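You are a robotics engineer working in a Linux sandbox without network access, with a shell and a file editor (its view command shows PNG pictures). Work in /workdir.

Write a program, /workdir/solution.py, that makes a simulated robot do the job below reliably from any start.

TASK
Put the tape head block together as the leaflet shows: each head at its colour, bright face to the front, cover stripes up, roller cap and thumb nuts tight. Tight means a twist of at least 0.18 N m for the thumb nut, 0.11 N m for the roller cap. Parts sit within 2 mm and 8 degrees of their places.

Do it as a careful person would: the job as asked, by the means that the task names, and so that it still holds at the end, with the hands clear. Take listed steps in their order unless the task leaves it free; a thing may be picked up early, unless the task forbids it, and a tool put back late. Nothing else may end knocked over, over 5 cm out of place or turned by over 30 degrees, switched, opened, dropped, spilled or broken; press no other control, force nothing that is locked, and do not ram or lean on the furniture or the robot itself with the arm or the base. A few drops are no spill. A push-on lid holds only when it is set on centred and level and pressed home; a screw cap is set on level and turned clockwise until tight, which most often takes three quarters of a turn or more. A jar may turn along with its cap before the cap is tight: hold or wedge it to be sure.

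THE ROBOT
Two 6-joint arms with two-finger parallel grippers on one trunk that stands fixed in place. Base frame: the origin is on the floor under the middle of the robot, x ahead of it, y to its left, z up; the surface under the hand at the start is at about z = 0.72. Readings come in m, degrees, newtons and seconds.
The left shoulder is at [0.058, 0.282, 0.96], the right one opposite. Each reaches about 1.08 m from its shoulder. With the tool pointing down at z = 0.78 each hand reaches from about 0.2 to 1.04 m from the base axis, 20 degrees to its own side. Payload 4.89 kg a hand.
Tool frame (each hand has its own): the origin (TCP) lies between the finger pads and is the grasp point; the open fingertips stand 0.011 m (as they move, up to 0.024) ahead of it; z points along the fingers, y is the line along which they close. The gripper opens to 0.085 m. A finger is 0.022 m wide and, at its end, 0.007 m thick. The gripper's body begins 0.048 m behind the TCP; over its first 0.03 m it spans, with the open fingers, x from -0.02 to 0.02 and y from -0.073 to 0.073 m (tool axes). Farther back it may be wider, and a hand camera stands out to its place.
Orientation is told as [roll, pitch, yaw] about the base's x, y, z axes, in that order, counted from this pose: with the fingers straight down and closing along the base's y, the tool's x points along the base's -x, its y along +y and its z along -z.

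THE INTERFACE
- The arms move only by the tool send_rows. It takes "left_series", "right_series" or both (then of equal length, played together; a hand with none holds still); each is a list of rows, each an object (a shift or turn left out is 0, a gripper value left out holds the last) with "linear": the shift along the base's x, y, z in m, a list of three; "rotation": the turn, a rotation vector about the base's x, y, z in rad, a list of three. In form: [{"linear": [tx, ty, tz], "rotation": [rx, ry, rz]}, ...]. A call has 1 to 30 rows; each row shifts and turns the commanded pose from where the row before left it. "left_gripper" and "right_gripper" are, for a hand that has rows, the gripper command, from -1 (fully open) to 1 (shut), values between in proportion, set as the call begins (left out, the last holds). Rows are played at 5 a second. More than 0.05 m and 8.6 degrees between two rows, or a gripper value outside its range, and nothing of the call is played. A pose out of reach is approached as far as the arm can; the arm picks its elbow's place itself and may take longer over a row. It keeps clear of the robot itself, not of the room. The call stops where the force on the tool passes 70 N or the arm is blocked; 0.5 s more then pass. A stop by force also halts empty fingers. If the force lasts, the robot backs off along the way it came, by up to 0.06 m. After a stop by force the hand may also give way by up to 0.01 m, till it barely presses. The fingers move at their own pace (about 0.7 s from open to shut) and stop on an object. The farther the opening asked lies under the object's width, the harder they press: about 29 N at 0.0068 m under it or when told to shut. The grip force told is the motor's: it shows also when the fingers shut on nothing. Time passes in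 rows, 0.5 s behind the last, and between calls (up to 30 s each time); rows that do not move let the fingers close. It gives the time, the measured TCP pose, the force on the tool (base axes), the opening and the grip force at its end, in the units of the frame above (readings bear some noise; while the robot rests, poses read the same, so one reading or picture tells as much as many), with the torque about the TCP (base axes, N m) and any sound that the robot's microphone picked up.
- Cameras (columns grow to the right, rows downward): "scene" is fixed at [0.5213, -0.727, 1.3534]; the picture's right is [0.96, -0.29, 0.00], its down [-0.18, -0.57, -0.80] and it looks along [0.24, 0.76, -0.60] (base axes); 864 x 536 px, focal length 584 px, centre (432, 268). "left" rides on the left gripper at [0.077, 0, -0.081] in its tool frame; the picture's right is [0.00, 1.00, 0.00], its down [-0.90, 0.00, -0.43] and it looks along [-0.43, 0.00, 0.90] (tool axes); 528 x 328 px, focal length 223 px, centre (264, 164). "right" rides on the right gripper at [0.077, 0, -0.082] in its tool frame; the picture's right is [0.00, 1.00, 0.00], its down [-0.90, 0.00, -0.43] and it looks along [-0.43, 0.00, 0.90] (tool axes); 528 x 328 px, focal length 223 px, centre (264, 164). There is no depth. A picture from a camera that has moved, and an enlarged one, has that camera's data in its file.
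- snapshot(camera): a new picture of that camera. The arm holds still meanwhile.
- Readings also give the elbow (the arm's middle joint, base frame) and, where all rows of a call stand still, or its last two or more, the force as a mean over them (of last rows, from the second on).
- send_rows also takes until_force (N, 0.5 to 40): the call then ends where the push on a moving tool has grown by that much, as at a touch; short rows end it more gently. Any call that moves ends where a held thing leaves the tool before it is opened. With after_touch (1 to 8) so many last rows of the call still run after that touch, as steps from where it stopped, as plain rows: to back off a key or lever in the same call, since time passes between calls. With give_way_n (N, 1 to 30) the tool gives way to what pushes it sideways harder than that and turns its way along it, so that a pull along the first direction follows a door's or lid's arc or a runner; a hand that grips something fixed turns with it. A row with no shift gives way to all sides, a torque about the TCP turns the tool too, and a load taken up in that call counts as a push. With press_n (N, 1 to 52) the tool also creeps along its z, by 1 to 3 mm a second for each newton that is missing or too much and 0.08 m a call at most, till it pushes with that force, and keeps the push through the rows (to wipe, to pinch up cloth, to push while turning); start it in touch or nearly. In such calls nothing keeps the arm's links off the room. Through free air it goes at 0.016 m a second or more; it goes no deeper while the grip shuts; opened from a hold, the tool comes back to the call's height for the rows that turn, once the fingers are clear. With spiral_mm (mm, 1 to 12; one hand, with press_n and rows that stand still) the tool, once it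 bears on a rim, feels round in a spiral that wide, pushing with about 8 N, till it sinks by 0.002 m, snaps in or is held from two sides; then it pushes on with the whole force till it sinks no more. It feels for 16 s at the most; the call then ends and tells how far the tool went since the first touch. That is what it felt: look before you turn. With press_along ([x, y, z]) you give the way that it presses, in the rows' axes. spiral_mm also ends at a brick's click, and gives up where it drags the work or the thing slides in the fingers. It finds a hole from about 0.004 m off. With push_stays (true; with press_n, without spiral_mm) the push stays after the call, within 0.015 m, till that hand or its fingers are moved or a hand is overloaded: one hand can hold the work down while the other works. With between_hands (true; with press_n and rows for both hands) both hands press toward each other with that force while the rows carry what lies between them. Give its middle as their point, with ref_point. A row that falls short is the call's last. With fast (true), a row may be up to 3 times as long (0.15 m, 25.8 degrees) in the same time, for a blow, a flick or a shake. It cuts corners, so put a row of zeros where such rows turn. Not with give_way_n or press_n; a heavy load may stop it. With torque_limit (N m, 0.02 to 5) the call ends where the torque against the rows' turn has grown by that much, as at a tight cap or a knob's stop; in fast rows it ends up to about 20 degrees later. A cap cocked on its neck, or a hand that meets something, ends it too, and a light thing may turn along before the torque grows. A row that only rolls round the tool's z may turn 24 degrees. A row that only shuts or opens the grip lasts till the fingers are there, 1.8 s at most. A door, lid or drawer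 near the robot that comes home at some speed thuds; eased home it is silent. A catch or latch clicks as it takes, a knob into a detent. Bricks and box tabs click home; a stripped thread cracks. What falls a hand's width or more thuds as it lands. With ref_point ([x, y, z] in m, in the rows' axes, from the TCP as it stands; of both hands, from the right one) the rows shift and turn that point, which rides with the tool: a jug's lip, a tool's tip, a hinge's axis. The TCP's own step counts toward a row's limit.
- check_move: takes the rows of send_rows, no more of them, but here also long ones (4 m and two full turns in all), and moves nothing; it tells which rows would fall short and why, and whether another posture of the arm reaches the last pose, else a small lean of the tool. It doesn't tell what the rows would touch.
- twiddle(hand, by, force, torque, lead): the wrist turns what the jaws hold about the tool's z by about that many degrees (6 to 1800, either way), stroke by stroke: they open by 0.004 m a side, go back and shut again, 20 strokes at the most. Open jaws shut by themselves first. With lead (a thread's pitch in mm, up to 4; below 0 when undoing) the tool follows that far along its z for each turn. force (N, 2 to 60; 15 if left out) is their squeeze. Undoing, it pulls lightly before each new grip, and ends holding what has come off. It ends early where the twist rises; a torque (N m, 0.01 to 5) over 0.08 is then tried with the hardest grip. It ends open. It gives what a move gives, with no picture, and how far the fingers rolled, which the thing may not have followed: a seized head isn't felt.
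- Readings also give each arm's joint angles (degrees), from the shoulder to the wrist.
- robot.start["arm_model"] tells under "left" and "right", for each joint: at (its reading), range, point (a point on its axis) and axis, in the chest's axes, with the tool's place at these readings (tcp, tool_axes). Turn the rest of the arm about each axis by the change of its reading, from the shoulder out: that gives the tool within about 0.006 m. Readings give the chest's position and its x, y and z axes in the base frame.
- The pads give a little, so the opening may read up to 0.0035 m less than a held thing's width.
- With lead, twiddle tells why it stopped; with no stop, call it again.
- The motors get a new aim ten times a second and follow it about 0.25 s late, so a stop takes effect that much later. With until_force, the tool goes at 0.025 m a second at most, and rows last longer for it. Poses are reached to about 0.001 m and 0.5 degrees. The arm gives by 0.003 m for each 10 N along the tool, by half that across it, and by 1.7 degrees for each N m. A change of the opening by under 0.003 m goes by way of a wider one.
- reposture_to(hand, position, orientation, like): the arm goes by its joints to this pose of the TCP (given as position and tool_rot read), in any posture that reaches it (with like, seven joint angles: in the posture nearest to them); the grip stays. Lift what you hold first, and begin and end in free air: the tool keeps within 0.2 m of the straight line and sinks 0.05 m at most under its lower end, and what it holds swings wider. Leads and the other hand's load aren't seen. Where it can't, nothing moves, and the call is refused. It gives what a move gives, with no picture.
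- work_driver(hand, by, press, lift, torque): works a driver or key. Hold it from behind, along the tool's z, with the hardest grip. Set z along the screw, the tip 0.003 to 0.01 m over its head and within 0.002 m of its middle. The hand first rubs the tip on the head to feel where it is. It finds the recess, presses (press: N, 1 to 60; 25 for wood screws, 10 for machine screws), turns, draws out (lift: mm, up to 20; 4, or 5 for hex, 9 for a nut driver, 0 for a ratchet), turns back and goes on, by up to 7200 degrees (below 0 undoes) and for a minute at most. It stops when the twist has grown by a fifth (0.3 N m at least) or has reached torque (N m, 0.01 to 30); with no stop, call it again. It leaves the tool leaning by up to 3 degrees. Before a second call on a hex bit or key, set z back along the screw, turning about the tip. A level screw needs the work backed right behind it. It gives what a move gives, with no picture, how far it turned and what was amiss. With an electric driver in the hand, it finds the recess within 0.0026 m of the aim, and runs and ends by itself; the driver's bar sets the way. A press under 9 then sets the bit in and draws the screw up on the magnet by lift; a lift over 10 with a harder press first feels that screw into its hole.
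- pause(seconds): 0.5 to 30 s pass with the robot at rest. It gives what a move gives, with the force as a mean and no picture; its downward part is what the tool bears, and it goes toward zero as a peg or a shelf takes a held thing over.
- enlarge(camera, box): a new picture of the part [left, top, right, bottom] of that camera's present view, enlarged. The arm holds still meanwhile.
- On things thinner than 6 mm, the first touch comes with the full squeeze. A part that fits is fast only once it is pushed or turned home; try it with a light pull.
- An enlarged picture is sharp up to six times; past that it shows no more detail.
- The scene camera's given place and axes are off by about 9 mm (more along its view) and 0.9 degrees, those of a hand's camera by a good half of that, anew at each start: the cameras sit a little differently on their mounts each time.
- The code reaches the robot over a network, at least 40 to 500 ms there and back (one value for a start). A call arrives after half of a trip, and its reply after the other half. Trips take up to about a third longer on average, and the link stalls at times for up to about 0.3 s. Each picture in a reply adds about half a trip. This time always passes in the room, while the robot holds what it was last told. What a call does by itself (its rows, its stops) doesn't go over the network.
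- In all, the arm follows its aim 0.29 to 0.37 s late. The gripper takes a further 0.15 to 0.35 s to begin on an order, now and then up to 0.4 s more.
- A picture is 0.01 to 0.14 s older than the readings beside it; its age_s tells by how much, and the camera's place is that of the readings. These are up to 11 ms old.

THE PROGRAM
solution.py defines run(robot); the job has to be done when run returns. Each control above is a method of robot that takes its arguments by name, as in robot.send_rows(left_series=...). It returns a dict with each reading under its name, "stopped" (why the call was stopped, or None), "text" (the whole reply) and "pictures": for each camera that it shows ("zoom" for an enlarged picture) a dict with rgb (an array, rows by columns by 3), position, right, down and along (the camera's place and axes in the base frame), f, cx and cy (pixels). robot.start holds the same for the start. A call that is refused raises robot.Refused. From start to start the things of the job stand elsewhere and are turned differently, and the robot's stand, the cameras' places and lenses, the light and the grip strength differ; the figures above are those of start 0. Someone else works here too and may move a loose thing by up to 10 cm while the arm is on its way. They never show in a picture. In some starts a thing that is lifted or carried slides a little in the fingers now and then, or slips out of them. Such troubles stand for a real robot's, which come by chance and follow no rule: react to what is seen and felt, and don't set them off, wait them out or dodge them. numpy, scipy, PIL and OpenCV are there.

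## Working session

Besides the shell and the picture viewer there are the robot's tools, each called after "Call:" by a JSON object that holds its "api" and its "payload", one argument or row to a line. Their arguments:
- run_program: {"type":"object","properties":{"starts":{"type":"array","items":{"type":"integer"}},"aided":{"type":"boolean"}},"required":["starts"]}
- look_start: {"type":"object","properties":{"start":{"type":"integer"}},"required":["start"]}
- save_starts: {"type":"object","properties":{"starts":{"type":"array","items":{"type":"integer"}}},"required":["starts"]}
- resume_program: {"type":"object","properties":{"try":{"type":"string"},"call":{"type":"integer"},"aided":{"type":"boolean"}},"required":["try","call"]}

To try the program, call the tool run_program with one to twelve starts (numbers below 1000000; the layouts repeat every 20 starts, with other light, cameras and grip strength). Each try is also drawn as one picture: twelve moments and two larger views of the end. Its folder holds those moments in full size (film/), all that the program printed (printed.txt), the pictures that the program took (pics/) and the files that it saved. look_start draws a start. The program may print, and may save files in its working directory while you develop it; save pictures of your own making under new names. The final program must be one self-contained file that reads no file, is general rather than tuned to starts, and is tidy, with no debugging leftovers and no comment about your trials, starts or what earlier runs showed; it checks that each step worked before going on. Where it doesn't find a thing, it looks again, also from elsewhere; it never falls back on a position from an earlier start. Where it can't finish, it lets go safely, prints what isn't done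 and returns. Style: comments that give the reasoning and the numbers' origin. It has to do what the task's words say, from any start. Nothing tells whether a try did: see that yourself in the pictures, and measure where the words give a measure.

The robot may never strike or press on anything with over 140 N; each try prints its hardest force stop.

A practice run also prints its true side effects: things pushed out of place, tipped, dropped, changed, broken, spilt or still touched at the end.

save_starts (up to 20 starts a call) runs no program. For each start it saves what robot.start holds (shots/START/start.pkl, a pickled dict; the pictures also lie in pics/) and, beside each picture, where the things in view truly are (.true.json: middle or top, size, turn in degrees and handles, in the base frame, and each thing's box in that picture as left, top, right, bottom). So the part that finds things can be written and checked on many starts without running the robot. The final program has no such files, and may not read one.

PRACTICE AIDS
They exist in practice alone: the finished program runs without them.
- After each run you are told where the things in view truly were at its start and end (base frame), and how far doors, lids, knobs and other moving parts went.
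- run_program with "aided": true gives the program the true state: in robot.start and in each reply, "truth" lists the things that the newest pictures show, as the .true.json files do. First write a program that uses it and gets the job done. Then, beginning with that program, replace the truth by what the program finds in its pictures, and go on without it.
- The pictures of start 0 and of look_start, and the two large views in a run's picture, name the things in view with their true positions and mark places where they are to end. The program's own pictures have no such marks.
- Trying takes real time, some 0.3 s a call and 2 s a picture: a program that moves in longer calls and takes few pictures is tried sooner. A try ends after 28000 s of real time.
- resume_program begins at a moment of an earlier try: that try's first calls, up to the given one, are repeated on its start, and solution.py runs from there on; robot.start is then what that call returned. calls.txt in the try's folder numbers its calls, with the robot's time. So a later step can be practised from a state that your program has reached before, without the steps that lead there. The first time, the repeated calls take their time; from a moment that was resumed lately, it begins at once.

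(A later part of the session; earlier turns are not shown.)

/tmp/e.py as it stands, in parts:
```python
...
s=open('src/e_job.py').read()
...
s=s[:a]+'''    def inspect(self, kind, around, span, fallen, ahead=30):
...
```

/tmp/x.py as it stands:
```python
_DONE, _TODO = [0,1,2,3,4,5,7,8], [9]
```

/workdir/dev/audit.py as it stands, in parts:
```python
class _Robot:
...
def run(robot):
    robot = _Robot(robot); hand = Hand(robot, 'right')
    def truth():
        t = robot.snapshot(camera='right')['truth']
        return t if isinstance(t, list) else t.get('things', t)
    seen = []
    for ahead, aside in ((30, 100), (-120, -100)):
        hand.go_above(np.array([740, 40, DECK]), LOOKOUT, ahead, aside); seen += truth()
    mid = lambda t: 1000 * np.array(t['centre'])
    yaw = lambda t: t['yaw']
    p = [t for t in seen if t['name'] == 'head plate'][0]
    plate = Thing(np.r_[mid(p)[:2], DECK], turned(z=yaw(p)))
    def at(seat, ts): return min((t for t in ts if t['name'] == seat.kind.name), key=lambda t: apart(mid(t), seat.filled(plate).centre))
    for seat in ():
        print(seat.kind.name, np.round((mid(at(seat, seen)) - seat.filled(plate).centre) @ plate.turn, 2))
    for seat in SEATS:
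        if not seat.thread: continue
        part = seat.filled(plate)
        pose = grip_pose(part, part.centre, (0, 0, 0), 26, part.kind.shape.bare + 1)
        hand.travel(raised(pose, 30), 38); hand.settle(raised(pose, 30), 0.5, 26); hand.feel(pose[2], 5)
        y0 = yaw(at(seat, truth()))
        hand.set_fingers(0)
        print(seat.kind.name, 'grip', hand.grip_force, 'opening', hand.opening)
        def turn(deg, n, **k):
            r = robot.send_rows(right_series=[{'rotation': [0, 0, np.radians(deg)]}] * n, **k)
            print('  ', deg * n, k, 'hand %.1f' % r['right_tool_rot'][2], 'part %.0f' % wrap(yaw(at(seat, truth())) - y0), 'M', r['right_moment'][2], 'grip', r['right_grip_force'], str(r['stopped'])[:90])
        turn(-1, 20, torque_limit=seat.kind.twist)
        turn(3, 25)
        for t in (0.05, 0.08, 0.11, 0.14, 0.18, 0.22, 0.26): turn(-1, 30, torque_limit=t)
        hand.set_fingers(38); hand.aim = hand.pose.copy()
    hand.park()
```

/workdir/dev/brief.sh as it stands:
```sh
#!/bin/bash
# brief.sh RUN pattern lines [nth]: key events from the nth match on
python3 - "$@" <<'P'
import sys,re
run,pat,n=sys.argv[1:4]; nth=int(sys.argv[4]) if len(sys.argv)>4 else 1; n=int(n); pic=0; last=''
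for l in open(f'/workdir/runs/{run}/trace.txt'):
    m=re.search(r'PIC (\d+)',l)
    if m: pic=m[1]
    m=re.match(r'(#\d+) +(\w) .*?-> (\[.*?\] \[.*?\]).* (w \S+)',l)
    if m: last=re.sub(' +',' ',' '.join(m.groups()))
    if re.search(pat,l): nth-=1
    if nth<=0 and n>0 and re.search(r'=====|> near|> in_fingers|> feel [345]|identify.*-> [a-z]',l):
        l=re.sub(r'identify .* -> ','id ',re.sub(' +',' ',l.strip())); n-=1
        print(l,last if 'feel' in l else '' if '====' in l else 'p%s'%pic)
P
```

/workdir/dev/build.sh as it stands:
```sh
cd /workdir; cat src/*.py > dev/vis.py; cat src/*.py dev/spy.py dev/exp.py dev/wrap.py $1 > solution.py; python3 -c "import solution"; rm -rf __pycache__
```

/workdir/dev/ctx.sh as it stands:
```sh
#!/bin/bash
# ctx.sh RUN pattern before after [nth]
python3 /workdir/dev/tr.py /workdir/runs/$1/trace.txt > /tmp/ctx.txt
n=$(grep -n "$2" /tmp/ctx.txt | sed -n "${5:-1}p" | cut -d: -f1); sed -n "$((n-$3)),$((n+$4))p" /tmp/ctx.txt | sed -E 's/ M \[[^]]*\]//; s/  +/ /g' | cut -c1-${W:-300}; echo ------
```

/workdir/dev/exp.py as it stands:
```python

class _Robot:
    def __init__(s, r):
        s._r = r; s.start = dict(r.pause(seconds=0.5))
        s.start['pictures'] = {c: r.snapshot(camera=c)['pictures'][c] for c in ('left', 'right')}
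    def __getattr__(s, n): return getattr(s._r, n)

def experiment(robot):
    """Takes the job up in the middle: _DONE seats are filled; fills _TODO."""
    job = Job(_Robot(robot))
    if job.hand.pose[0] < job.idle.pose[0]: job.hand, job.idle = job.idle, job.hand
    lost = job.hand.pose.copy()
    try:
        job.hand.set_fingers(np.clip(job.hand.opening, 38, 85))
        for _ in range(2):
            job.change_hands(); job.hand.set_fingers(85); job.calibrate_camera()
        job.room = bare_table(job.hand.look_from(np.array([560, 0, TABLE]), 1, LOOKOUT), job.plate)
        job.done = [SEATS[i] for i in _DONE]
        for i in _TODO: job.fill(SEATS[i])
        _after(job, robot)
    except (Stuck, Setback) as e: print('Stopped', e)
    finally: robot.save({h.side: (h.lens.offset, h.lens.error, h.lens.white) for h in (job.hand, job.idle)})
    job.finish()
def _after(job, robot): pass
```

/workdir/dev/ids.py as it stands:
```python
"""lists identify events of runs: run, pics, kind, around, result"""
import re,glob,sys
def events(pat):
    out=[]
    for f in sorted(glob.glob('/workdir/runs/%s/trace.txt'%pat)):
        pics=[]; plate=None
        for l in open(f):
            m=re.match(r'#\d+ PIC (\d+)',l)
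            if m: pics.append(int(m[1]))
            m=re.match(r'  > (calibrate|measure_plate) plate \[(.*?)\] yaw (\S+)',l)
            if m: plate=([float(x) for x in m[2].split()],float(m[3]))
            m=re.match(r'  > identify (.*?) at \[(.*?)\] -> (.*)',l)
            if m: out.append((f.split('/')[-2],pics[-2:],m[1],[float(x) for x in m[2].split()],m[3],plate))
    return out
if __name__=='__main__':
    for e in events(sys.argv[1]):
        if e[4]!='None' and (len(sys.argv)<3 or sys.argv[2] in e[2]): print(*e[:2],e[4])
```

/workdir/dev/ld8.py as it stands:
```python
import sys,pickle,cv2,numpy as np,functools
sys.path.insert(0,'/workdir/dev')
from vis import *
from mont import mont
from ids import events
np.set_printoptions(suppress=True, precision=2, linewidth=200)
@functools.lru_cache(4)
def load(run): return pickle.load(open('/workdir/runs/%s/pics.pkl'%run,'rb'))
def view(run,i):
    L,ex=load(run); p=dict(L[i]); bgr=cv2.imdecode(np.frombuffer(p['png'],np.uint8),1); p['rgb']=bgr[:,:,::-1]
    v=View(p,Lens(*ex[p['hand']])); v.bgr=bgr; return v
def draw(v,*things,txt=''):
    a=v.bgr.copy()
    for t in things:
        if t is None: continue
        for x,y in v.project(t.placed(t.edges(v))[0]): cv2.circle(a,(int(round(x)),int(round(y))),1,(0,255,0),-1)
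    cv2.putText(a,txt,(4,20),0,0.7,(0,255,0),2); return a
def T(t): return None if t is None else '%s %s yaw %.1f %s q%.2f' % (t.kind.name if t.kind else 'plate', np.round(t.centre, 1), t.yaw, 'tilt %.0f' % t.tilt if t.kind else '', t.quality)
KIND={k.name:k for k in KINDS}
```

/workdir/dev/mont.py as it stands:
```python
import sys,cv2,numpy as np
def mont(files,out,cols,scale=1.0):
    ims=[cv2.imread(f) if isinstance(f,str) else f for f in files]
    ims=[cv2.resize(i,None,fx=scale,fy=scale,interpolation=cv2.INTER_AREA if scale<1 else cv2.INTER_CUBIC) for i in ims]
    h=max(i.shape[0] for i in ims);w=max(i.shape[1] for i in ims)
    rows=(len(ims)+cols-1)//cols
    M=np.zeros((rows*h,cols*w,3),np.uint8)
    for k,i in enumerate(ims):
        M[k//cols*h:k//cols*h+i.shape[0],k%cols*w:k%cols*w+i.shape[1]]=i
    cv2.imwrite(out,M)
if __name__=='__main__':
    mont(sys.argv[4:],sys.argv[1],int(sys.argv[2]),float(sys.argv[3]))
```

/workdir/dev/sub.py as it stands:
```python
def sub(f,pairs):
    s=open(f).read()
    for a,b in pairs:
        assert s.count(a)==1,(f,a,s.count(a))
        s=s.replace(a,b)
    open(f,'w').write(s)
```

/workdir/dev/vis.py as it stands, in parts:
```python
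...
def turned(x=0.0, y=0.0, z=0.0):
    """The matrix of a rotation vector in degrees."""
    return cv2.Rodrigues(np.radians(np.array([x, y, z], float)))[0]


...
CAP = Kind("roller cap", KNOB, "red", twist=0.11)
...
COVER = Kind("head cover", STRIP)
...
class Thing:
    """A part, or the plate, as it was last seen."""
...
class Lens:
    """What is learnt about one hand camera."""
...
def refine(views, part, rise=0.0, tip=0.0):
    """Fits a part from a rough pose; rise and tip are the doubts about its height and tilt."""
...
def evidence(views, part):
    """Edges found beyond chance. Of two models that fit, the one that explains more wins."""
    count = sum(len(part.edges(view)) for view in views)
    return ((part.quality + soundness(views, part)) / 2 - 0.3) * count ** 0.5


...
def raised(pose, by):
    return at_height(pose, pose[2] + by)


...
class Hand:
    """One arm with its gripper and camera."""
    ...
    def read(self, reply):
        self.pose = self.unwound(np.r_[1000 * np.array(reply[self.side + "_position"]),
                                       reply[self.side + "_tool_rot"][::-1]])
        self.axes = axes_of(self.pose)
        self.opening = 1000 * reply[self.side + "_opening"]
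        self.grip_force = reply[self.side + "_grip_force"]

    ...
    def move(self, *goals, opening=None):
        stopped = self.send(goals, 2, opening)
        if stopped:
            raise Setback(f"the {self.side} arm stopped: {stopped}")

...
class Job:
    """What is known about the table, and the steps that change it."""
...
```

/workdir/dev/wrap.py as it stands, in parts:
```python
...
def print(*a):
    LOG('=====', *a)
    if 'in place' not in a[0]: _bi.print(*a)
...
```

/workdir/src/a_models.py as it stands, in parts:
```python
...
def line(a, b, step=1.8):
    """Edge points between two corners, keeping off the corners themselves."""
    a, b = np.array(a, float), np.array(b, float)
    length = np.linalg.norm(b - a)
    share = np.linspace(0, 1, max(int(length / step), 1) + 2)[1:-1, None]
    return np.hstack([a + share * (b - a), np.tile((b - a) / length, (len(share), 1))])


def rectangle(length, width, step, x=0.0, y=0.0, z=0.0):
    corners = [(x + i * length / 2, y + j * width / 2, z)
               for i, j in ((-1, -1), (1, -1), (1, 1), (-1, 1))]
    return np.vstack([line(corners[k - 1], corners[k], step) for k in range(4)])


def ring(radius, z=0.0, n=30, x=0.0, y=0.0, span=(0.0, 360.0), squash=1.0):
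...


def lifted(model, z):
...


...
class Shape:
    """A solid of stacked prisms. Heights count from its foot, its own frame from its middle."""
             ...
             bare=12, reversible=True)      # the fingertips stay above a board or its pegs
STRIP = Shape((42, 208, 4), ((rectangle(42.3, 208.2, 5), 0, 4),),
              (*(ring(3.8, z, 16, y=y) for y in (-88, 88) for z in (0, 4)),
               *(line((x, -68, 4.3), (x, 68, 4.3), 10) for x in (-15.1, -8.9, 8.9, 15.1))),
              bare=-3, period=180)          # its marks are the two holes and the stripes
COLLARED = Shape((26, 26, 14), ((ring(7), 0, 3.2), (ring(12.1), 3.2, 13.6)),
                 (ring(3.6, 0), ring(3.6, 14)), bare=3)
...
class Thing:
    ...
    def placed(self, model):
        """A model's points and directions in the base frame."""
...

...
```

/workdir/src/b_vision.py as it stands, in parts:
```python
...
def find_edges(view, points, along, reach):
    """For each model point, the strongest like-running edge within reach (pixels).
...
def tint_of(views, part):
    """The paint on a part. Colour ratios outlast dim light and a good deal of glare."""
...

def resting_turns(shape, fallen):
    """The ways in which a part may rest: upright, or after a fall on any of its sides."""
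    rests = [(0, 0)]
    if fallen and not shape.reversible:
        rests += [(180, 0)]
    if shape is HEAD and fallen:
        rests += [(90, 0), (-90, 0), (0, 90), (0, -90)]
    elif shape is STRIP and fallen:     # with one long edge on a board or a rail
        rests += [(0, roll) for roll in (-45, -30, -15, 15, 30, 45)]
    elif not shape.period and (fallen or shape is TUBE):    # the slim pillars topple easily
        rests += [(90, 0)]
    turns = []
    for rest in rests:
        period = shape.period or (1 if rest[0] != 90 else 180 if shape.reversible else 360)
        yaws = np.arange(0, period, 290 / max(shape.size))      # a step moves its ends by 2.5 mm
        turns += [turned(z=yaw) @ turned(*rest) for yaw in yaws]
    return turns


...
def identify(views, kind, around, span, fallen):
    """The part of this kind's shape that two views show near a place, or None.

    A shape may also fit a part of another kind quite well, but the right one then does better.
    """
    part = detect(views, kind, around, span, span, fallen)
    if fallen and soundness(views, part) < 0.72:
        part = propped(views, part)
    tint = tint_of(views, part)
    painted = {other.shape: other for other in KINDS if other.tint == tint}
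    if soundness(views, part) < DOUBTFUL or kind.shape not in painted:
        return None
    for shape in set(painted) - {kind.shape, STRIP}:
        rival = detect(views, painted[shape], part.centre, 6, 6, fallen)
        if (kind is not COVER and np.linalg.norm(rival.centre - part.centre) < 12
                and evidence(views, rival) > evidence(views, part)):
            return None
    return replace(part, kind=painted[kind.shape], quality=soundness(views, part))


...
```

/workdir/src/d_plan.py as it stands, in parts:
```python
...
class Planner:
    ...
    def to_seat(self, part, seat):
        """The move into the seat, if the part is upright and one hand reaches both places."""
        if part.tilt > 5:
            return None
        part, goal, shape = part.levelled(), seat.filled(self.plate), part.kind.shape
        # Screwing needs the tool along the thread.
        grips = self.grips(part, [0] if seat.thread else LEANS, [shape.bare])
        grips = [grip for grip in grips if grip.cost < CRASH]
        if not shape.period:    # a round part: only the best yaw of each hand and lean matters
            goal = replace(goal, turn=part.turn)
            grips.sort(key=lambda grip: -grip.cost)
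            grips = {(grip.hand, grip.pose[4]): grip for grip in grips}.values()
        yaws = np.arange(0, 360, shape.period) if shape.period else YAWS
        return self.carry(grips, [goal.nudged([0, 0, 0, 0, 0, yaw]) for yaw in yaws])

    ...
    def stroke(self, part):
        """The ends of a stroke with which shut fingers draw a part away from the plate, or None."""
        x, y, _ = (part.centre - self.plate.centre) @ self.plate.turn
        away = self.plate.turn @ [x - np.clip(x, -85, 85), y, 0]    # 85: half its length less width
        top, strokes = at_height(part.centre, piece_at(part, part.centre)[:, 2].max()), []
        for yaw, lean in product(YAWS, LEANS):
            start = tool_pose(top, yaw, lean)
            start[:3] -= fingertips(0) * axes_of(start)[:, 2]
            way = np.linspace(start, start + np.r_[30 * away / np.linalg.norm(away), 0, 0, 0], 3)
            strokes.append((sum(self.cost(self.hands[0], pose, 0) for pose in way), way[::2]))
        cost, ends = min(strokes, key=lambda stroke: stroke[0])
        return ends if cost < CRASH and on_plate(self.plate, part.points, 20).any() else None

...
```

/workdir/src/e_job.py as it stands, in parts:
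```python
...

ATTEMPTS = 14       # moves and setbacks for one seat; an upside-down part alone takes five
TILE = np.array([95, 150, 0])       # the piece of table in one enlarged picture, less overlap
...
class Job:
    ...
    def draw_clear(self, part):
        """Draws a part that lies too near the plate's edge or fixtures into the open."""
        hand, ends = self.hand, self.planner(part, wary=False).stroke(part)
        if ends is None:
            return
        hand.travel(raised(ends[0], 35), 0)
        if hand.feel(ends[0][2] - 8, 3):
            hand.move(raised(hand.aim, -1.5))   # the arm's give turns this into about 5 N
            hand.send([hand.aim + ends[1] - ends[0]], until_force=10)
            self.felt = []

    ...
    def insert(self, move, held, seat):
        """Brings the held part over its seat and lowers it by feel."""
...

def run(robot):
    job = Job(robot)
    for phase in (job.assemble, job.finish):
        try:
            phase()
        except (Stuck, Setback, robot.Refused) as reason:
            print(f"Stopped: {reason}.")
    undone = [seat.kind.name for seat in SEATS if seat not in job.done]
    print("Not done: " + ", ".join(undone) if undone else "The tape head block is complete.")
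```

Call:
{"api": "resume_program", "payload": {
  "try": "017_start505",
  "call": 611,
  "aided": true
}}

```text
start 505: the program ran to its end; ended at 1358 s after 17 calls; force stops 0; side effects: none; picture: runs/027_start505/film.png
truly, at the start (base frame, m): head plate middle [0.766, -0.113, 0.758], turned 11.0 degrees; erase head middle [0.91, 0.163, 0.743], turned -96.0 degrees; record head middle [0.91, 0.306, 0.743], turned 85.0 degrees; playback head middle [0.909, 0.246, 0.743], turned 176.0 degrees; guide roller middle [0.864, 0.323, 0.741], turned -161.0 degrees; spacer pillar middle [1.008, -0.413, 0.736], turned -147.0 degrees; guide roller middle [0.843, 0.246, 0.741], turned -96.0 degrees; spacer pillar middle [0.841, -0.504, 0.728], turned -3.0 degrees; pinch roller middle [0.836, 0.173, 0.739], turned -96.0 degrees; head cover middle [0.924, -0.363, 0.744], turned -90.0 degrees; thumb nut middle [0.811, -0.303, 0.737], turned 150.0 degrees; thumb nut middle [0.814, -0.409, 0.737], turned -94.0 degrees; roller cap middle [0.863, -0.433, 0.737], turned -90.0 degrees; head parts board middle [0.868, -0.363, 0.731], turned -90.0 degrees; head parts board middle [0.877, 0.237, 0.725], turned -96.0 degrees
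truly, at the end (base frame, m): head plate middle [0.766, -0.113, 0.758], turned 11.0 degrees; erase head middle [0.717, -0.103, 0.761], turned 11.0 degrees; record head middle [0.763, -0.094, 0.761], turned 10.0 degrees; playback head middle [0.808, -0.087, 0.761], turned 10.0 degrees; guide roller middle [0.896, -0.111, 0.762], turned 169.0 degrees; spacer pillar middle [0.85, -0.079, 0.764], turned -128.0 degrees; guide roller middle [0.645, -0.157, 0.762], turned -96.0 degrees; spacer pillar middle [0.676, -0.111, 0.764], turned -8.0 degrees; pinch roller middle [0.831, -0.145, 0.76], turned -137.0 degrees; head cover middle [0.773, -0.051, 0.75], turned 8.0 degrees; thumb nut middle [0.811, -0.303, 0.737], turned 150.0 degrees; thumb nut middle [0.814, -0.409, 0.737], turned -94.0 degrees; roller cap middle [0.863, -0.433, 0.737], turned -90.0 degrees
Stopped the head plate is nowhere to be seen
```

```bash
cd /workdir && cat > dev/mkx.py <<'E'
import sys,pickle,re
run,done,todo=sys.argv[1:4]
ex=pickle.load(open(f'/workdir/runs/{run}/pics.pkl','rb'))[1]
m=re.findall(r'measure_plate plate \[(.*?)\] yaw (\S+)',open(f'/workdir/runs/{run}/trace.txt').read())[-1]
print(f'''_DONE, _TODO = {done}, {todo}
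_L = { {k:[x.tolist() for x in v] for k,v in ex.items()} }
def _cal(s):
    s.hand.lens = Lens(*map(np.array, _L[s.hand.side])); s.plate = Thing(np.array({[float(x) for x in m[0].split()]}), turned(z={m[1]}))
Job.calibrate_camera = _cal''')
E
python3 dev/mkx.py 017_start505 '[0,1,2,3,4,5,7,8]' '[9]' > /tmp/x.py; sh dev/build.sh /tmp/x.py
```

```text
(no output)
```

Call:
{"api": "resume_program", "payload": {
  "try": "017_start505",
  "call": 611,
  "aided": true
}}

```text
start 505: the program ran to its end; ended at 2188 s after 241 calls; force stops 0; side effects: none; picture: runs/028_start505/film.png
truly, at the start (base frame, m): head plate middle [0.766, -0.113, 0.758], turned 11.0 degrees; erase head middle [0.91, 0.163, 0.743], turned -96.0 degrees; record head middle [0.91, 0.306, 0.743], turned 85.0 degrees; playback head middle [0.909, 0.246, 0.743], turned 176.0 degrees; guide roller middle [0.864, 0.323, 0.741], turned -161.0 degrees; spacer pillar middle [1.008, -0.413, 0.736], turned -147.0 degrees; guide roller middle [0.843, 0.246, 0.741], turned -96.0 degrees; spacer pillar middle [0.841, -0.504, 0.728], turned -3.0 degrees; pinch roller middle [0.836, 0.173, 0.739], turned -96.0 degrees; head cover middle [0.924, -0.363, 0.744], turned -90.0 degrees; thumb nut middle [0.811, -0.303, 0.737], turned 150.0 degrees; thumb nut middle [0.814, -0.409, 0.737], turned -94.0 degrees; roller cap middle [0.863, -0.433, 0.737], turned -90.0 degrees; head parts board middle [0.868, -0.363, 0.731], turned -90.0 degrees; head parts board middle [0.877, 0.237, 0.725], turned -96.0 degrees
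truly, at the end (base frame, m): head plate middle [0.766, -0.113, 0.758], turned 11.0 degrees; erase head middle [0.718, -0.104, 0.761], turned 8.0 degrees; record head middle [0.763, -0.094, 0.761], turned 10.0 degrees; playback head middle [0.808, -0.087, 0.761], turned 10.0 degrees; guide roller middle [0.896, -0.111, 0.762], turned 169.0 degrees; spacer pillar middle [0.85, -0.079, 0.764], turned -128.0 degrees; guide roller middle [0.645, -0.157, 0.762], turned -96.0 degrees; spacer pillar middle [0.676, -0.111, 0.764], turned -8.0 degrees; pinch roller middle [0.831, -0.145, 0.76], turned -137.0 degrees; head cover middle [0.763, -0.094, 0.782], turned 10.0 degrees; thumb nut middle [0.811, -0.303, 0.737], turned 150.0 degrees; thumb nut middle [0.814, -0.409, 0.737], turned -94.0 degrees; roller cap middle [0.863, -0.433, 0.737], turned -90.0 degrees
head cover: the fingers met something on the way down
head cover: the fingers met something on the way down
head cover: the fingers met something on the way down
head cover: the fingers met something on the way down
head cover: the fingers met something on the way down
head cover: the fingers met something on the way down
head cover: the fingers met something on the way down
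head cover: the fingers met something on the way down
head cover: the fingers met something on the way down
```

```bash
cd /workdir && bash dev/brief.sh 028_start505 'identify' 70 1 | grep -v near | cut -c1-110; grep -A2 'feel 3 True' runs/028_start505/trace.txt | sed -E 's/ +/ /g' | cut -c1-220; python3 dev/mkx.py 014_start407 '[0,1,2,3,4,5,6]' '[7,8]' > /tmp/x.py; sh dev/build.sh /tmp/x.py
```

```text
> id head cover [773.6 -51.2 749.4] yaw 97.6 tilt 0 q0.76 p9
> feel 5 True 23.7 #29 R [777. -50.8 794. ] [7.9, 15.0, -0.1] w 51.8/0
===== head cover: the fingers met something on the way down 
> id head cover [773.2 -51.3 749.7] yaw 97.6 tilt 0 q0.76 p17
> feel 5 True 22.1 #48 R [781.8 -50.4 792.7] [7.6, 15.5, 0.1] w 52.0/0
===== head cover: the fingers met something on the way down 
> id head cover [773.3 -51.1 749.3] yaw 97.6 tilt 0 q0.77 p25
> feel 5 True 19.3 #67 R [725.7 -57.8 789.5] [7.4, 14.8, -0.1] w 51.9/0
> feel 3 True 9.4 #69 R [773.5 -51. 777. ] [14.9, 0.1, 0.1] w 0.0/17
===== head cover: the fingers met something on the way down 
> id head cover [770.6 -36.2 738.1] yaw 101.4 tilt 55 q0.73 p33
> feel 5 True 21.5 #90 R [770.5 -33.1 762.8] [11.1, 0.1, -10.8] w 52.3/0
===== head cover: the fingers met something on the way down 
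> id head cover [770.6 -35.7 737.4] yaw 100.8 tilt 55 q0.68 p42
> feel 5 True 21.8 #112 R [758.7 -35.3 762.6] [10.5, 0.0, -11.2] w 52.3/0
===== head cover: the fingers met something on the way down 
> id head cover [770.4 -35.4 737.4] yaw 101.1 tilt 53 q0.71 p50
> feel 5 True 21.7 #132 R [769.8 -35.5 762.8] [10.6, -0.1, -10.9] w 52.5/1
> feel 3 True 3.8 #134 R [772.8 -38.2 777. ] [15.3, -0.3, 0.0] w 0.1/22
===== head cover: the fingers met something on the way down 
> id head cover [768. -23.2 721.8] yaw 99.9 tilt 0 q0.78 p58
> feel 5 True 27.8 #155 R [765.3 -24.3 770.5] [9.9, -13.0, -0.4] w 51.8/0
===== head cover: the fingers met something on the way down 
> id head cover [768.1 -23.4 722.3] yaw 99.9 tilt 0 q0.77 p66
> feel 5 True 27.5 #174 R [758.1 -26.8 770.2] [10.0, -12.8, -0.1] w 51.7/0
===== head cover: the fingers met something on the way down 
> id head cover [767.9 -23.4 721.9] yaw 99.9 tilt 0 q0.75 p74
> feel 5 True 27.6 #194 R [772.3 -23.3 770.3] [10.0, -12.9, -0.2] w 52.3/1
> feel 3 True 9.2 #196 R [769.3 -23.6 749.5] [90.0, -0.1, 0.5] w 0.0/22
===== head cover: the fingers met something on the way down 
> id head cover [765.6 0.8 721.6] yaw 92.9 tilt 0 q0.86 p82
> feel 5 True 1.6 #217 R [767.3 -0.3 740.4] [2.9, 0.0, -0.2] w 52.3/0
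> in_fingers [ 2.1 -0.23 20.4 ] q0.72 p84
> in_fingers [ 1.29 -0.18 20.4 ] q0.81 p86
> feel 4 True 2.7 #230 R [764.6 -93.8 802.1] [10.4, -0.2, -0.2] w 41.9/27
> id head cover [763.5 -94.3 781.6] yaw 100.4 tilt 0 q0.74 p89
===== head cover: in place 
 > feel 3 True 9.4
#70 R 3r [ 0. 0. -1.5] -> [773.4 -51. 777. ] [14.9, 0.0, 0.1] F [-0.55, -0.17, 2.57] M [-0.02, -0.02, -0.02] w 0.0/17 t 1566.1 {"right joints allow a turn about the tool's z of": [170.0, -170.0]}
#71 R 1r [-5.4 29.5 0. ] {'until_force': 10} -> [767.5 -21.1 775.5] [15.0, 0.1, 0.1] F [-0.4, -0.8, 0.3] M [-0.01, -0.01, -0.01] w 0.0/20 t 1568.0 {"right joints allow a turn about the tool's z of": [170.0, -180.0]}
--
 > feel 3 True 3.8
#135 R 3r [ 0. 0. -1.5] -> [771.5 -36.2 776.1] [15.3, -0.3, -0.1] F [-0.06, 0.11, -0.06] M [0.02, -0.01, 0.03] w 0.1/23 t 1838.7 {"right joints allow a turn about the tool's z of": [170.0, -170.0]}
#136 R 1r [-5.4 29.5 0. ] {'until_force': 10} -> [766.8 -5.9 775.8] [15.3, -0.3, -0.1] F [0.2, 0.7, 0.7] M [-0.01, 0.02, -0.02] w 0.1/22 t 1840.6 {"right joints allow a turn about the tool's z of": [170.0, -180.0]}
--
 > feel 3 True 9.2
#197 R 3r [ 0. 0. -1.5] -> [769.2 -23.7 748.8] [90.0, -0.1, 0.5] F [-0.01, -0.12, 0.35] M [0.0, 0.02, -0.03] w 0.0/22 t 2071.8 {"right joints allow a turn about the tool's z of": [240.0, -100.0]}
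#198 R 1r [-5.4 29.5 -0. ] {'until_force': 10} -> [763.2 5.9 748.8] [90.0, -0.1, 0.5] F [0.2, 0.1, 1.0] M [-0.03, -0.01, -0.01] w 0.0/22 t 2073.8 {"right joints allow a turn about the tool's z of": [240.0, -100.0]}
```

Call:
{"api": "resume_program", "payload": {
  "try": "014_start407",
  "call": 402,
  "aided": true
}}

```text
start 407: the program ran to its end; ended at 1437 s after 325 calls; force stops 0; side effects: none; picture: runs/029_start407/film.png
truly, at the start (base frame, m): head plate middle [0.721, 0.076, 0.758], turned -177.0 degrees; erase head middle [0.785, 0.235, 0.743], turned -86.0 degrees; record head middle [0.775, 0.374, 0.743], turned -86.0 degrees; playback head middle [0.768, 0.306, 0.743], turned 142.0 degrees; guide roller middle [0.7, 0.369, 0.741], turned -86.0 degrees; spacer pillar middle [0.602, -0.063, 0.736], turned 60.0 degrees; guide roller middle [0.705, 0.304, 0.741], turned -86.0 degrees; spacer pillar middle [0.702, -0.24, 0.746], turned -99.0 degrees; pinch roller middle [0.71, 0.231, 0.739], turned -86.0 degrees; head cover middle [0.771, -0.326, 0.744], turned -91.0 degrees; thumb nut middle [0.658, -0.284, 0.737], turned -91.0 degrees; thumb nut middle [0.656, -0.354, 0.737], turned -91.0 degrees; roller cap middle [0.693, -0.393, 0.737], turned -94.0 degrees; head parts board middle [0.715, -0.325, 0.731], turned -91.0 degrees; head parts board middle [0.74, 0.302, 0.725], turned -86.0 degrees; yellow jack plug middle [0.858, 0.339, 0.727], turned 180.0 degrees
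truly, at the end (base frame, m): head plate middle [0.721, 0.076, 0.758], turned -177.0 degrees; erase head middle [0.767, 0.061, 0.761], turned -177.0 degrees; record head middle [0.722, 0.059, 0.761], turned -177.0 degrees; playback head middle [0.676, 0.055, 0.761], turned -177.0 degrees; guide roller middle [0.592, 0.09, 0.762], turned -87.0 degrees; spacer pillar middle [0.633, 0.053, 0.764], turned -160.0 degrees; guide roller middle [0.847, 0.105, 0.762], turned -85.0 degrees; spacer pillar middle [0.81, 0.064, 0.764], turned -70.0 degrees; pinch roller middle [0.66, 0.116, 0.76], turned -145.0 degrees; head cover middle [0.771, -0.326, 0.744], turned -91.0 degrees; thumb nut middle [0.658, -0.284, 0.737], turned -91.0 degrees; thumb nut middle [0.656, -0.354, 0.737], turned -91.0 degrees; roller cap middle [0.66, 0.116, 0.777], turned -48.0 degrees; head parts board middle [0.715, -0.325, 0.731], turned -91.0 degrees; head parts board middle [0.74, 0.302, 0.725], turned -86.0 degrees
spacer pillar: the part has slipped out of the fingers
spacer pillar: the part has slipped out of the fingers
```

```bash
cd /workdir && bash dev/brief.sh 029_start407 'identify' 40 1 | grep -v near | cut -c1-110; for n in 1 2; do W=200 bash dev/ctx.sh 029_start407 'has slipped' 6 0 $n; done
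python3 - <<'E'
import sys; sys.path.insert(0,'dev')
from sub import sub
sub('src/e_job.py',[("hand.move(raised(hand.aim, -1.5))   # the arm's give turns this into about 5 N","hand.move(raised(hand.aim, -2.5))   # 1 of play; the arm's give makes 5 N of the rest"),
("ATTEMPTS = 14       # moves and setbacks for one seat; an upside-down part alone takes five","ATTEMPTS = 20       # moves and setbacks for one seat; a hemmed-in part alone may take ten")])
E
python3 - <<'E' > /tmp/x.py
s=open('/workdir/dev/audit.py').read()
s=s[s.index('def run(robot):'):].replace('def run(robot):','def _after(job, robot):').replace("robot = _Robot(robot); hand = Hand(robot, 'right')","hand = job.hand; assert hand.side == 'right'").replace("if not seat.thread: continue","if seat.kind is not CAP: continue").replace(", 0.22, 0.26)",", 0.2)")
print('_DONE, _TODO = [0,1,2,3,4,5], [6]'); print(s)
E
sh dev/build.sh /tmp/x.py
```

```text
> id spacer pillar [ 701.8 -239.7 746.7] yaw 0.0 tilt 0 q0.99 p15
> id spacer pillar [565.7 0. 722.9] yaw 82.6 tilt 90 q0.70 p17
> id spacer pillar [770.6 54.5 744.5] yaw -85.3 tilt 84 q0.76 p32
> id spacer pillar [975.6 113. 759.8] yaw 106.2 tilt 58 q0.56 p38
> id spacer pillar [861.8 349.3 730.1] yaw 0.0 tilt 90 q0.61 p80
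> id spacer pillar [568.7 1.7 729. ] yaw 82.9 tilt 90 q0.90 p99
> feel 5 False 0.1 #169 R [552.1 6.5 750.7] [-7.5, -12.9, 0.0] w 26.6/0
> in_fingers [-8.93 -0.18 25.3 ] q0.84 p101
> feel 3 True 33.1 #174 R [537.1 -95.9 771.7] [22.9, -12.9, 0.0] w 15.8/24
> id spacer pillar [531. -98.7 728.6] yaw 111.9 tilt 90 q0.88 p103
> feel 5 False -0.3 #184 R [ 700.6 -241. 765.5] [-0.2, -0.2, -0.4] w 25.5/0
> in_fingers [-1.69 -0.25 19.3 ] q0.99 p105
> in_fingers [-1.67 -0.17 19.3 ] q0.90 p107
> feel 4 True 3.1 #196 R [809. 63.3 783.4] [30.1, 0.0, 0.1] w 15.7/23
> id spacer pillar [810.2 63.8 764.1] yaw 0.0 tilt 0 q0.89 p109
===== spacer pillar: in place 
> feel 5 False 0.1 #207 R [ 523.9 -102.4 747.5] [22.7, -35.1, 0.3] w 25.3/0
> in_fingers [ 3.93 -0.1 20.99] q0.84 p112
===== spacer pillar: the part has slipped out of the fingers 
> id spacer pillar [ 517.7 -115.2 728.9] yaw 118.2 tilt 90 q0.83 p125
> feel 5 False -1.5 #234 R [ 511.8 -118.3 745.8] [27.9, -35.0, 0.1] w 25.6/0
> in_fingers [ 3.43 -0.34 19.73] q0.93 p127
> feel 3 True 10.6 #239 R [ 534.9 -107.5 742.8] [28.1, 54.8, -0.2] w 15.6/24
> id spacer pillar [ 518.5 -116.5 735.8] yaw 0.0 tilt 0 q1.00 p129
> feel 5 False -0.1 #249 R [ 519.1 -117.8 755.7] [14.9, 0.0, 0.1] w 25.7/0
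> in_fingers [-0.45 -0.29 19.8 ] q0.99 p131
===== spacer pillar: the part has slipped out of the fingers 
> id spacer pillar [521.3 -98.8 728.5] yaw 173.8 tilt 90 q0.85 p144
> feel 5 False -0.8 #276 R [520.3 -97.1 744. ] [83.9, 0.3, 0.1] w 26.5/0
> in_fingers [ 0.82 -0.39 16.37] q0.93 p146
> feel 3 True 11.5 #281 R [547.2 -92.1 744.3] [24.3, 0.2, -0.2] w 15.5/23
> id spacer pillar [544.6 -90.3 728. ] yaw 114.1 tilt 90 q0.89 p148
> feel 5 False 1.7 #290 R [539. -93.8 749. ] [24.4, -35.0, -0.4] w 25.5/0
#208 R 1r [0 0 0] {'right_gripper': 1.0} -> [ 523.8 -102.4 747.5] [22.7, -35.1, 0.2] F [-0.02, -0.2, -0.02] w 15.3/24 t 1226.2 
#209 PIC 112 right [176.0, 149.0, 352.0, 258.0]
 > in_fingers [ 3.93 -0.1 20.99] q0.84
#210 R 1r [ 0. 0. 12.] {'until_force': 10} -> [ 523.8 -102.4 758.5] [22.7, -35.1, 0.3] F [-1.0, 0.2, -0.7] w 15.3/24 t 1228.0 
 > feel 10 False -1.0
#211 R 18r [25.4 10.7 30.3] -> [530.7 -97.4 843.5] [22.7, -12.1, 0.3] F [0.0, 0.1, 0.1] w 0.1/19 t 1230.2 STOP stopped in row 7 (right hand): the held thing left the tool; the commanded pose is now th
===== spacer pillar: the part has slipped out of the fingers
------
#250 R 1r [0 0 0] {'right_gripper': 1.0} -> [ 519. -117.8 755.8] [15.4, 0.0, 0.1] F [-0.28, -0.08, 0.2] w 16.0/24 t 1299.7 
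#251 PIC 131 right [176.0, 156.0, 352.0, 266.0]
 > in_fingers [-0.45 -0.29 19.8 ] q0.99
#252 R 1r [ 0. 0. 12.] {'until_force': 10} -> [ 518.8 -117.6 767.6] [15.4, 0.0, 0.1] F [0.0, 0.3, -0.3] w 16.0/24 t 1301.6 
 > feel 10 False -0.2
#253 R 11r [245.3 102.6 112. ] -> [638.2 -68.6 866.9] [7.8, 0.2, -0.2] F [-1.0, -1.1, 0.4] w 0.0/20 t 1303.8 STOP stopped in row 7 (right hand): the held thing left the tool; the commanded pose is now
===== spacer pillar: the part has slipped out of the fingers
------
```

Call:
{"api": "resume_program", "payload": {
  "try": "018_start600",
  "call": 268,
  "aided": true
}}

```text
start 600: the program ran to its end; ended at 762 s after 86 calls; force stops 0; side effects: none; picture: runs/030_start600/film.png
truly, at the start (base frame, m): head plate middle [0.742, 0.045, 0.758], turned 13.0 degrees; erase head middle [0.802, 0.275, 0.743], turned -93.0 degrees; record head middle [0.81, 0.415, 0.743], turned -93.0 degrees; playback head middle [0.806, 0.345, 0.743], turned -93.0 degrees; guide roller middle [0.735, 0.419, 0.741], turned -93.0 degrees; spacer pillar middle [0.765, -0.118, 0.736], turned 37.0 degrees; guide roller middle [0.731, 0.354, 0.741], turned -93.0 degrees; spacer pillar middle [0.933, -0.148, 0.736], turned -91.0 degrees; pinch roller middle [0.727, 0.281, 0.739], turned -93.0 degrees; head cover middle [0.833, -0.296, 0.744], turned -105.0 degrees; thumb nut middle [0.721, -0.206, 0.737], turned 135.0 degrees; thumb nut middle [0.716, -0.296, 0.737], turned -105.0 degrees; roller cap middle [0.756, -0.348, 0.737], turned -105.0 degrees; head parts board middle [0.779, -0.282, 0.731], turned -105.0 degrees; head parts board middle [0.766, 0.347, 0.725], turned -93.0 degrees
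truly, at the end (base frame, m): head plate middle [0.742, 0.044, 0.758], turned 12.0 degrees; erase head middle [0.693, 0.052, 0.761], turned 12.0 degrees; record head middle [0.738, 0.061, 0.761], turned 13.0 degrees; playback head middle [0.783, 0.071, 0.761], turned 12.0 degrees; guide roller middle [0.871, 0.05, 0.762], turned -123.0 degrees; spacer pillar middle [0.765, -0.118, 0.736], turned 37.0 degrees; guide roller middle [0.621, -0.006, 0.762], turned -104.0 degrees; spacer pillar middle [0.933, -0.148, 0.736], turned -91.0 degrees; pinch roller middle [0.808, 0.014, 0.76], turned -154.0 degrees; head cover middle [0.833, -0.296, 0.744], turned -105.0 degrees; thumb nut middle [0.721, -0.206, 0.737], turned 135.0 degrees; thumb nut middle [0.716, -0.296, 0.737], turned -105.0 degrees; roller cap middle [0.808, 0.014, 0.777], turned -83.0 degrees; head parts board middle [0.766, 0.347, 0.725], turned -93.0 degrees
roller cap grip 24.6 opening 25.7
   -20 {'torque_limit': 0.11} hand -0.7 part 0 M -0.18 grip 25.1 stopped in row 3 (right hand): the torque grew by the amount asked; the commanded pose is 
   75 {} hand 74.9 part 76 M 0.0 grip 24.6 None
   -30 {'torque_limit': 0.05} hand 45.1 part 46 M 0.03 grip 25.0 None
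   -30 {'torque_limit': 0.08} hand 15.9 part 17 M -0.11 grip 24.9 stopped in row 30 (right hand): the torque grew by the amount asked; the commanded pose is
   -30 {'torque_limit': 0.11} hand 14.0 part 16 M -0.13 grip 24.8 stopped in row 4 (right hand): the torque grew by the amount asked; the commanded pose is 
   -30 {'torque_limit': 0.14} hand 2.2 part 12 M -0.07 grip 24.7 stopped in row 13 (right hand): the torque grew by the amount asked; the commanded pose is
   -30 {'torque_limit': 0.18} hand -4.4 part 7 M -0.16 grip 25.1 stopped in row 9 (right hand): the torque grew by the amount asked; the commanded pose is 
   -30 {'torque_limit': 0.2} hand -7.2 part 4 M -0.07 grip 24.7 stopped in row 4 (right hand): the torque grew by the amount asked; the commanded pose is
```

```bash
cd /workdir && export OMP_NUM_THREADS=1 OPENBLAS_NUM_THREADS=1 && cat > dev/t_stripes.py <<'E'
from ld8 import *
import re
out=[]
for pat in ('011*','012*','013*','014*','017*'):
  for run,pics,kind,around,res,plate in events(pat):
    m=re.match(r'head cover \[(.*?)\] yaw (\S+) tilt 0 q(\S+)',res)
    if not m or float(m[3])<0.5: continue
    c=np.array([float(x) for x in m[1].split()])
    if not (abs(c[2]-744)<4 or abs(c[2]-782)<4): continue
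    try: vs=[view(run,i) for i in ([pics[0]-1]*(run>='014')+pics)]
    except Exception as e: continue
    up=Thing(c,turned(z=float(m[2])),COVER); dn=replace(up,turn=up.turn@turned(180))
    up,dn=refine(vs,up,5),refine(vs,dn,5)
    out.append((evidence(vs,up)/evidence(vs,dn),run,pics[-1],c[2],up.quality,dn.quality))
out.sort(); print(len(out))
for o in out[:10]+out[len(out)//2:][:1]: print('%.2f %s %d z%.0f %.2f %.2f'%o)
E
cd dev && timeout 550 python3 t_stripes.py
```

```text
108
1.05 013_start304 36 z745 0.80 0.84
1.14 012_start210 34 z745 0.95 0.94
1.14 011_start106 29 z745 0.95 0.95
1.14 014_start409 275 z783 0.76 0.76
1.14 013_start311 34 z745 0.97 0.96
1.15 012_start216 32 z745 0.96 0.95
1.15 013_start306 36 z745 0.97 0.96
1.15 013_start207 34 z745 0.96 0.95
1.15 012_start207 34 z745 0.97 0.96
1.15 013_start315 126 z783 0.79 0.79
1.23 012_start214 164 z782 0.82 0.78
```

```bash
cd /workdir && export OMP_NUM_THREADS=1 OPENBLAS_NUM_THREADS=1 && python3 - <<'E'
import sys; sys.path.insert(0,'dev')
from sub import sub
sub('src/a_models.py',[("""STRIP = Shape((42, 208, 4), ((rectangle(42.3, 208.2, 5), 0, 4),),
              (*(ring(3.8, z, 16, y=y) for y in (-88, 88) for z in (0, 4)),
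               *(line((x, -68, 4.3), (x, 68, 4.3), 10) for x in (-15.1, -8.9, 8.9, 15.1))),
              bare=-3, period=180)          # its marks are the two holes and the stripes
""","""STRIPES = np.vstack([line((x, -68, 4.3), (x, 68, 4.3), 10) for x in (-15.1, -8.9, 8.9, 15.1)])
STRIP = Shape((42, 208, 4), ((rectangle(42.3, 208.2, 5), 0, 4),),
              (*(ring(3.8, z, 16, y=y) for y in (-88, 88) for z in (0, 4)), STRIPES),
              bare=-3, period=180)
""")])
sub('src/b_vision.py',[('''def resting_turns(shape, fallen):
''','''def stripes_seen(views, cover):
    """The share of the cover's stripes that the best view shows; its underside is plain."""
    points, along = cover.placed(lifted(STRIPES, -STRIP.size[2] / 2))
    return max(find_edges(view, points, along, 2)[2].mean() for view in views)


def resting_turns(shape, fallen):
'''),
('''    tint = tint_of(views, part)
''','''    if kind is COVER and part.tilt < 8 and stripes_seen(views, part) < 0.5:
        part = replace(part, turn=part.turn @ turned(y=180))
    tint = tint_of(views, part)
''')])
s=open('dev/t_stripes.py').read()
i=s.index('    up,dn=refine'); s=s[:i]+'''    ctl=up.placed(np.vstack([line((x,-68,2.3),(x,68,2.3),10) for x in (-1,1)]))
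    out.append((stripes_seen(vs,up),max(find_edges(v,*ctl,2)[2].mean() for v in vs),run,pics[-1],c,float(m[3])))
out.sort(key=lambda o:o[0]); print(len(out))
for o in out[:12]: print(o)
print(np.percentile([o[1] for o in out],[50,90,99,100]))
'''
s=s.replace("    if not (abs(c[2]-744)<4 or abs(c[2]-782)<4): continue\n","")
open('dev/t_stripes.py','w').write(s)
E
sh dev/build.sh; cd dev && timeout 550 python3 t_stripes.py
```

```text
183
(np.float64(1.0), np.float64(0.0), '011_start100', 38, array([ 833.5, -296.2,  744.1]), 0.71)
(np.float64(1.0), np.float64(0.0), '011_start100', 135, array([737.7,  61.8, 782. ]), 0.65)
(np.float64(1.0), np.float64(0.0), '011_start102', 29, array([ 827.3, -165.7,  745.2]), 0.87)
(np.float64(1.0), np.float64(0.0), '011_start102', 168, array([707.5, 131.4, 783. ]), 0.83)
(np.float64(1.0), np.float64(0.0), '011_start104', 29, array([ 893.7, -210. ,  745. ]), 0.86)
(np.float64(1.0), np.float64(0.0), '011_start104', 126, array([756.5,  70.6, 783.4]), 0.8)
(np.float64(1.0), np.float64(0.0), '011_start105', 27, array([ 924.8, -362.7,  745.1]), 0.84)
(np.float64(1.0), np.float64(0.0), '011_start105', 204, array([763.8, -94.3, 782.7]), 0.72)
(np.float64(1.0), np.float64(0.0), '011_start106', 29, array([ 793.9, -309.7,  745.1]), 0.87)
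(np.float64(1.0), np.float64(0.0), '011_start106', 126, array([724.2,  22.5, 783.2]), 0.71)
(np.float64(1.0), np.float64(0.0), '011_start108', 27, array([ 929.4, -356.3,  744.9]), 0.86)
(np.float64(1.0), np.float64(0.0), '011_start108', 345, array([770.7, -53.2, 782.7]), 0.55)
[0. 0. 0. 0.]
```

```bash
cd /workdir && python3 - <<'E'
import sys; sys.path.insert(0,'dev')
from sub import sub
sub('src/b_vision.py',[('''        part = replace(part, turn=part.turn @ turned(y=180))
''','''        return None
''')])
sub('src/d_plan.py',[('''        away = self.plate.turn @ [x - np.clip(x, -85, 85), y, 0]    # 85: half its length less width
''','''        # Straight off the long sides; from 85 on, the plate's end is as near as they are.
        away = self.plate.turn @ [x - np.clip(x, -85, 85), y, 0]
''')])
E
cat src/*.py > solution.py; python3 dev/lint.py; python3 -c "import solution"; rm -rf __pycache__; cp solution.py dev/final_v2.py; diff dev/final_v1.py solution.py; grep -n -i -E 'start [0-9]|trial|run[s ]|debug|truth|open\(' solution.py
```

```text
unused def run
132a133
> STRIPES = np.vstack([line((x, -68, 4.3), (x, 68, 4.3), 10) for x in (-15.1, -8.9, 8.9, 15.1)])
134,136c135,136
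<               (*(ring(3.8, z, 16, y=y) for y in (-88, 88) for z in (0, 4)),
<                *(line((x, -68, 4.3), (x, 68, 4.3), 10) for x in (-15.1, -8.9, 8.9, 15.1))),
<               bare=-3, period=180)          # its marks are the two holes and the stripes
---
>               (*(ring(3.8, z, 16, y=y) for y in (-88, 88) for z in (0, 4)), STRIPES),
>               bare=-3, period=180)
489a490,495
> def stripes_seen(views, cover):
>     """The share of the cover's stripes that the best view shows; its underside is plain."""
>     points, along = cover.placed(lifted(STRIPES, -STRIP.size[2] / 2))
>     return max(find_edges(view, points, along, 2)[2].mean() for view in views)
> 
> 
573a580,581
>     if kind is COVER and part.tilt < 8 and stripes_seen(views, part) < 0.5:
>         return None
1040a1049,1062
>     def stroke(self, part):
>         """The ends of a stroke with which shut fingers draw a part away from the plate, or None."""
>         x, y, _ = (part.centre - self.plate.centre) @ self.plate.turn
>         # Straight off the long sides; from 85 on, the plate's end is as near as they are.
>         away = self.plate.turn @ [x - np.clip(x, -85, 85), y, 0]
>         top, strokes = at_height(part.centre, piece_at(part, part.centre)[:, 2].max()), []
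>         for yaw, lean in product(YAWS, LEANS):
>             start = tool_pose(top, yaw, lean)
>             start[:3] -= fingertips(0) * axes_of(start)[:, 2]
>             way = np.linspace(start, start + np.r_[30 * away / np.linalg.norm(away), 0, 0, 0], 3)
>             strokes.append((sum(self.cost(self.hands[0], pose, 0) for pose in way), way[::2]))
>         cost, ends = min(strokes, key=lambda stroke: stroke[0])
>         return ends if cost < CRASH and on_plate(self.plate, part.points, 20).any() else None
> 
1051c1073
< ATTEMPTS = 14       # moves and setbacks for one seat; an upside-down part alone takes five
---
> ATTEMPTS = 20       # moves and setbacks for one seat; a hemmed-in part alone may take ten
1084c1106,1107
<     def planner(self, part):
---
>     def planner(self, part, wary=True):
>         """A planner for this part; a wary one also keeps off the places where grips failed."""
1086c1109,1110
<         return Planner((self.hand, self.idle), self.plate, others + self.felt, self.room)
---
>         others += self.felt if wary else []
>         return Planner((self.hand, self.idle), self.plate, others, self.room)
1237a1262,1263
>                 if len(self.felt) >= 3:
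>                     self.draw_clear(seen)
1249a1276,1286
>     def draw_clear(self, part):
>         """Draws a part that lies too near the plate's edge or fixtures into the open."""
>         hand, ends = self.hand, self.planner(part, wary=False).stroke(part)
>         if ends is None:
>             return
>         hand.travel(raised(ends[0], 35), 0)
>         if hand.feel(ends[0][2] - 8, 3):
>             hand.move(raised(hand.aim, -2.5))   # 1 of play; the arm's give makes 5 N of the rest
>             hand.send([hand.aim + ends[1] - ends[0]], until_force=10)
>             self.felt = []
> 
1296c1333,1334
<         hand, least, ample = self.hand, 1.05 * seat.kind.twist, 1.4 * seat.kind.twist
---
>         # The wrist's torque readings scatter by 0.03 N m, so twice that is an ample margin.
>         hand, least, ample = self.hand, seat.kind.twist + 0.01, seat.kind.twist + 0.07
1302a1341,1343
>                 break
>             if hand.opening < 6:    # the part stays on its thread and is gripped anew
>                 print(f"{seat.kind.name}: the fingers have slid off it")
341:        """Which way the edges run in a square of 2 * half + 1 cells, as seen from above.
451:    def misses(trial):
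452:        return np.concatenate([((view.project(draw(trial, view)[0]) - edge) * normal).sum(1)[found]
1155:        # Edges that run from one station to the other tell no height; the cover has few others.
```

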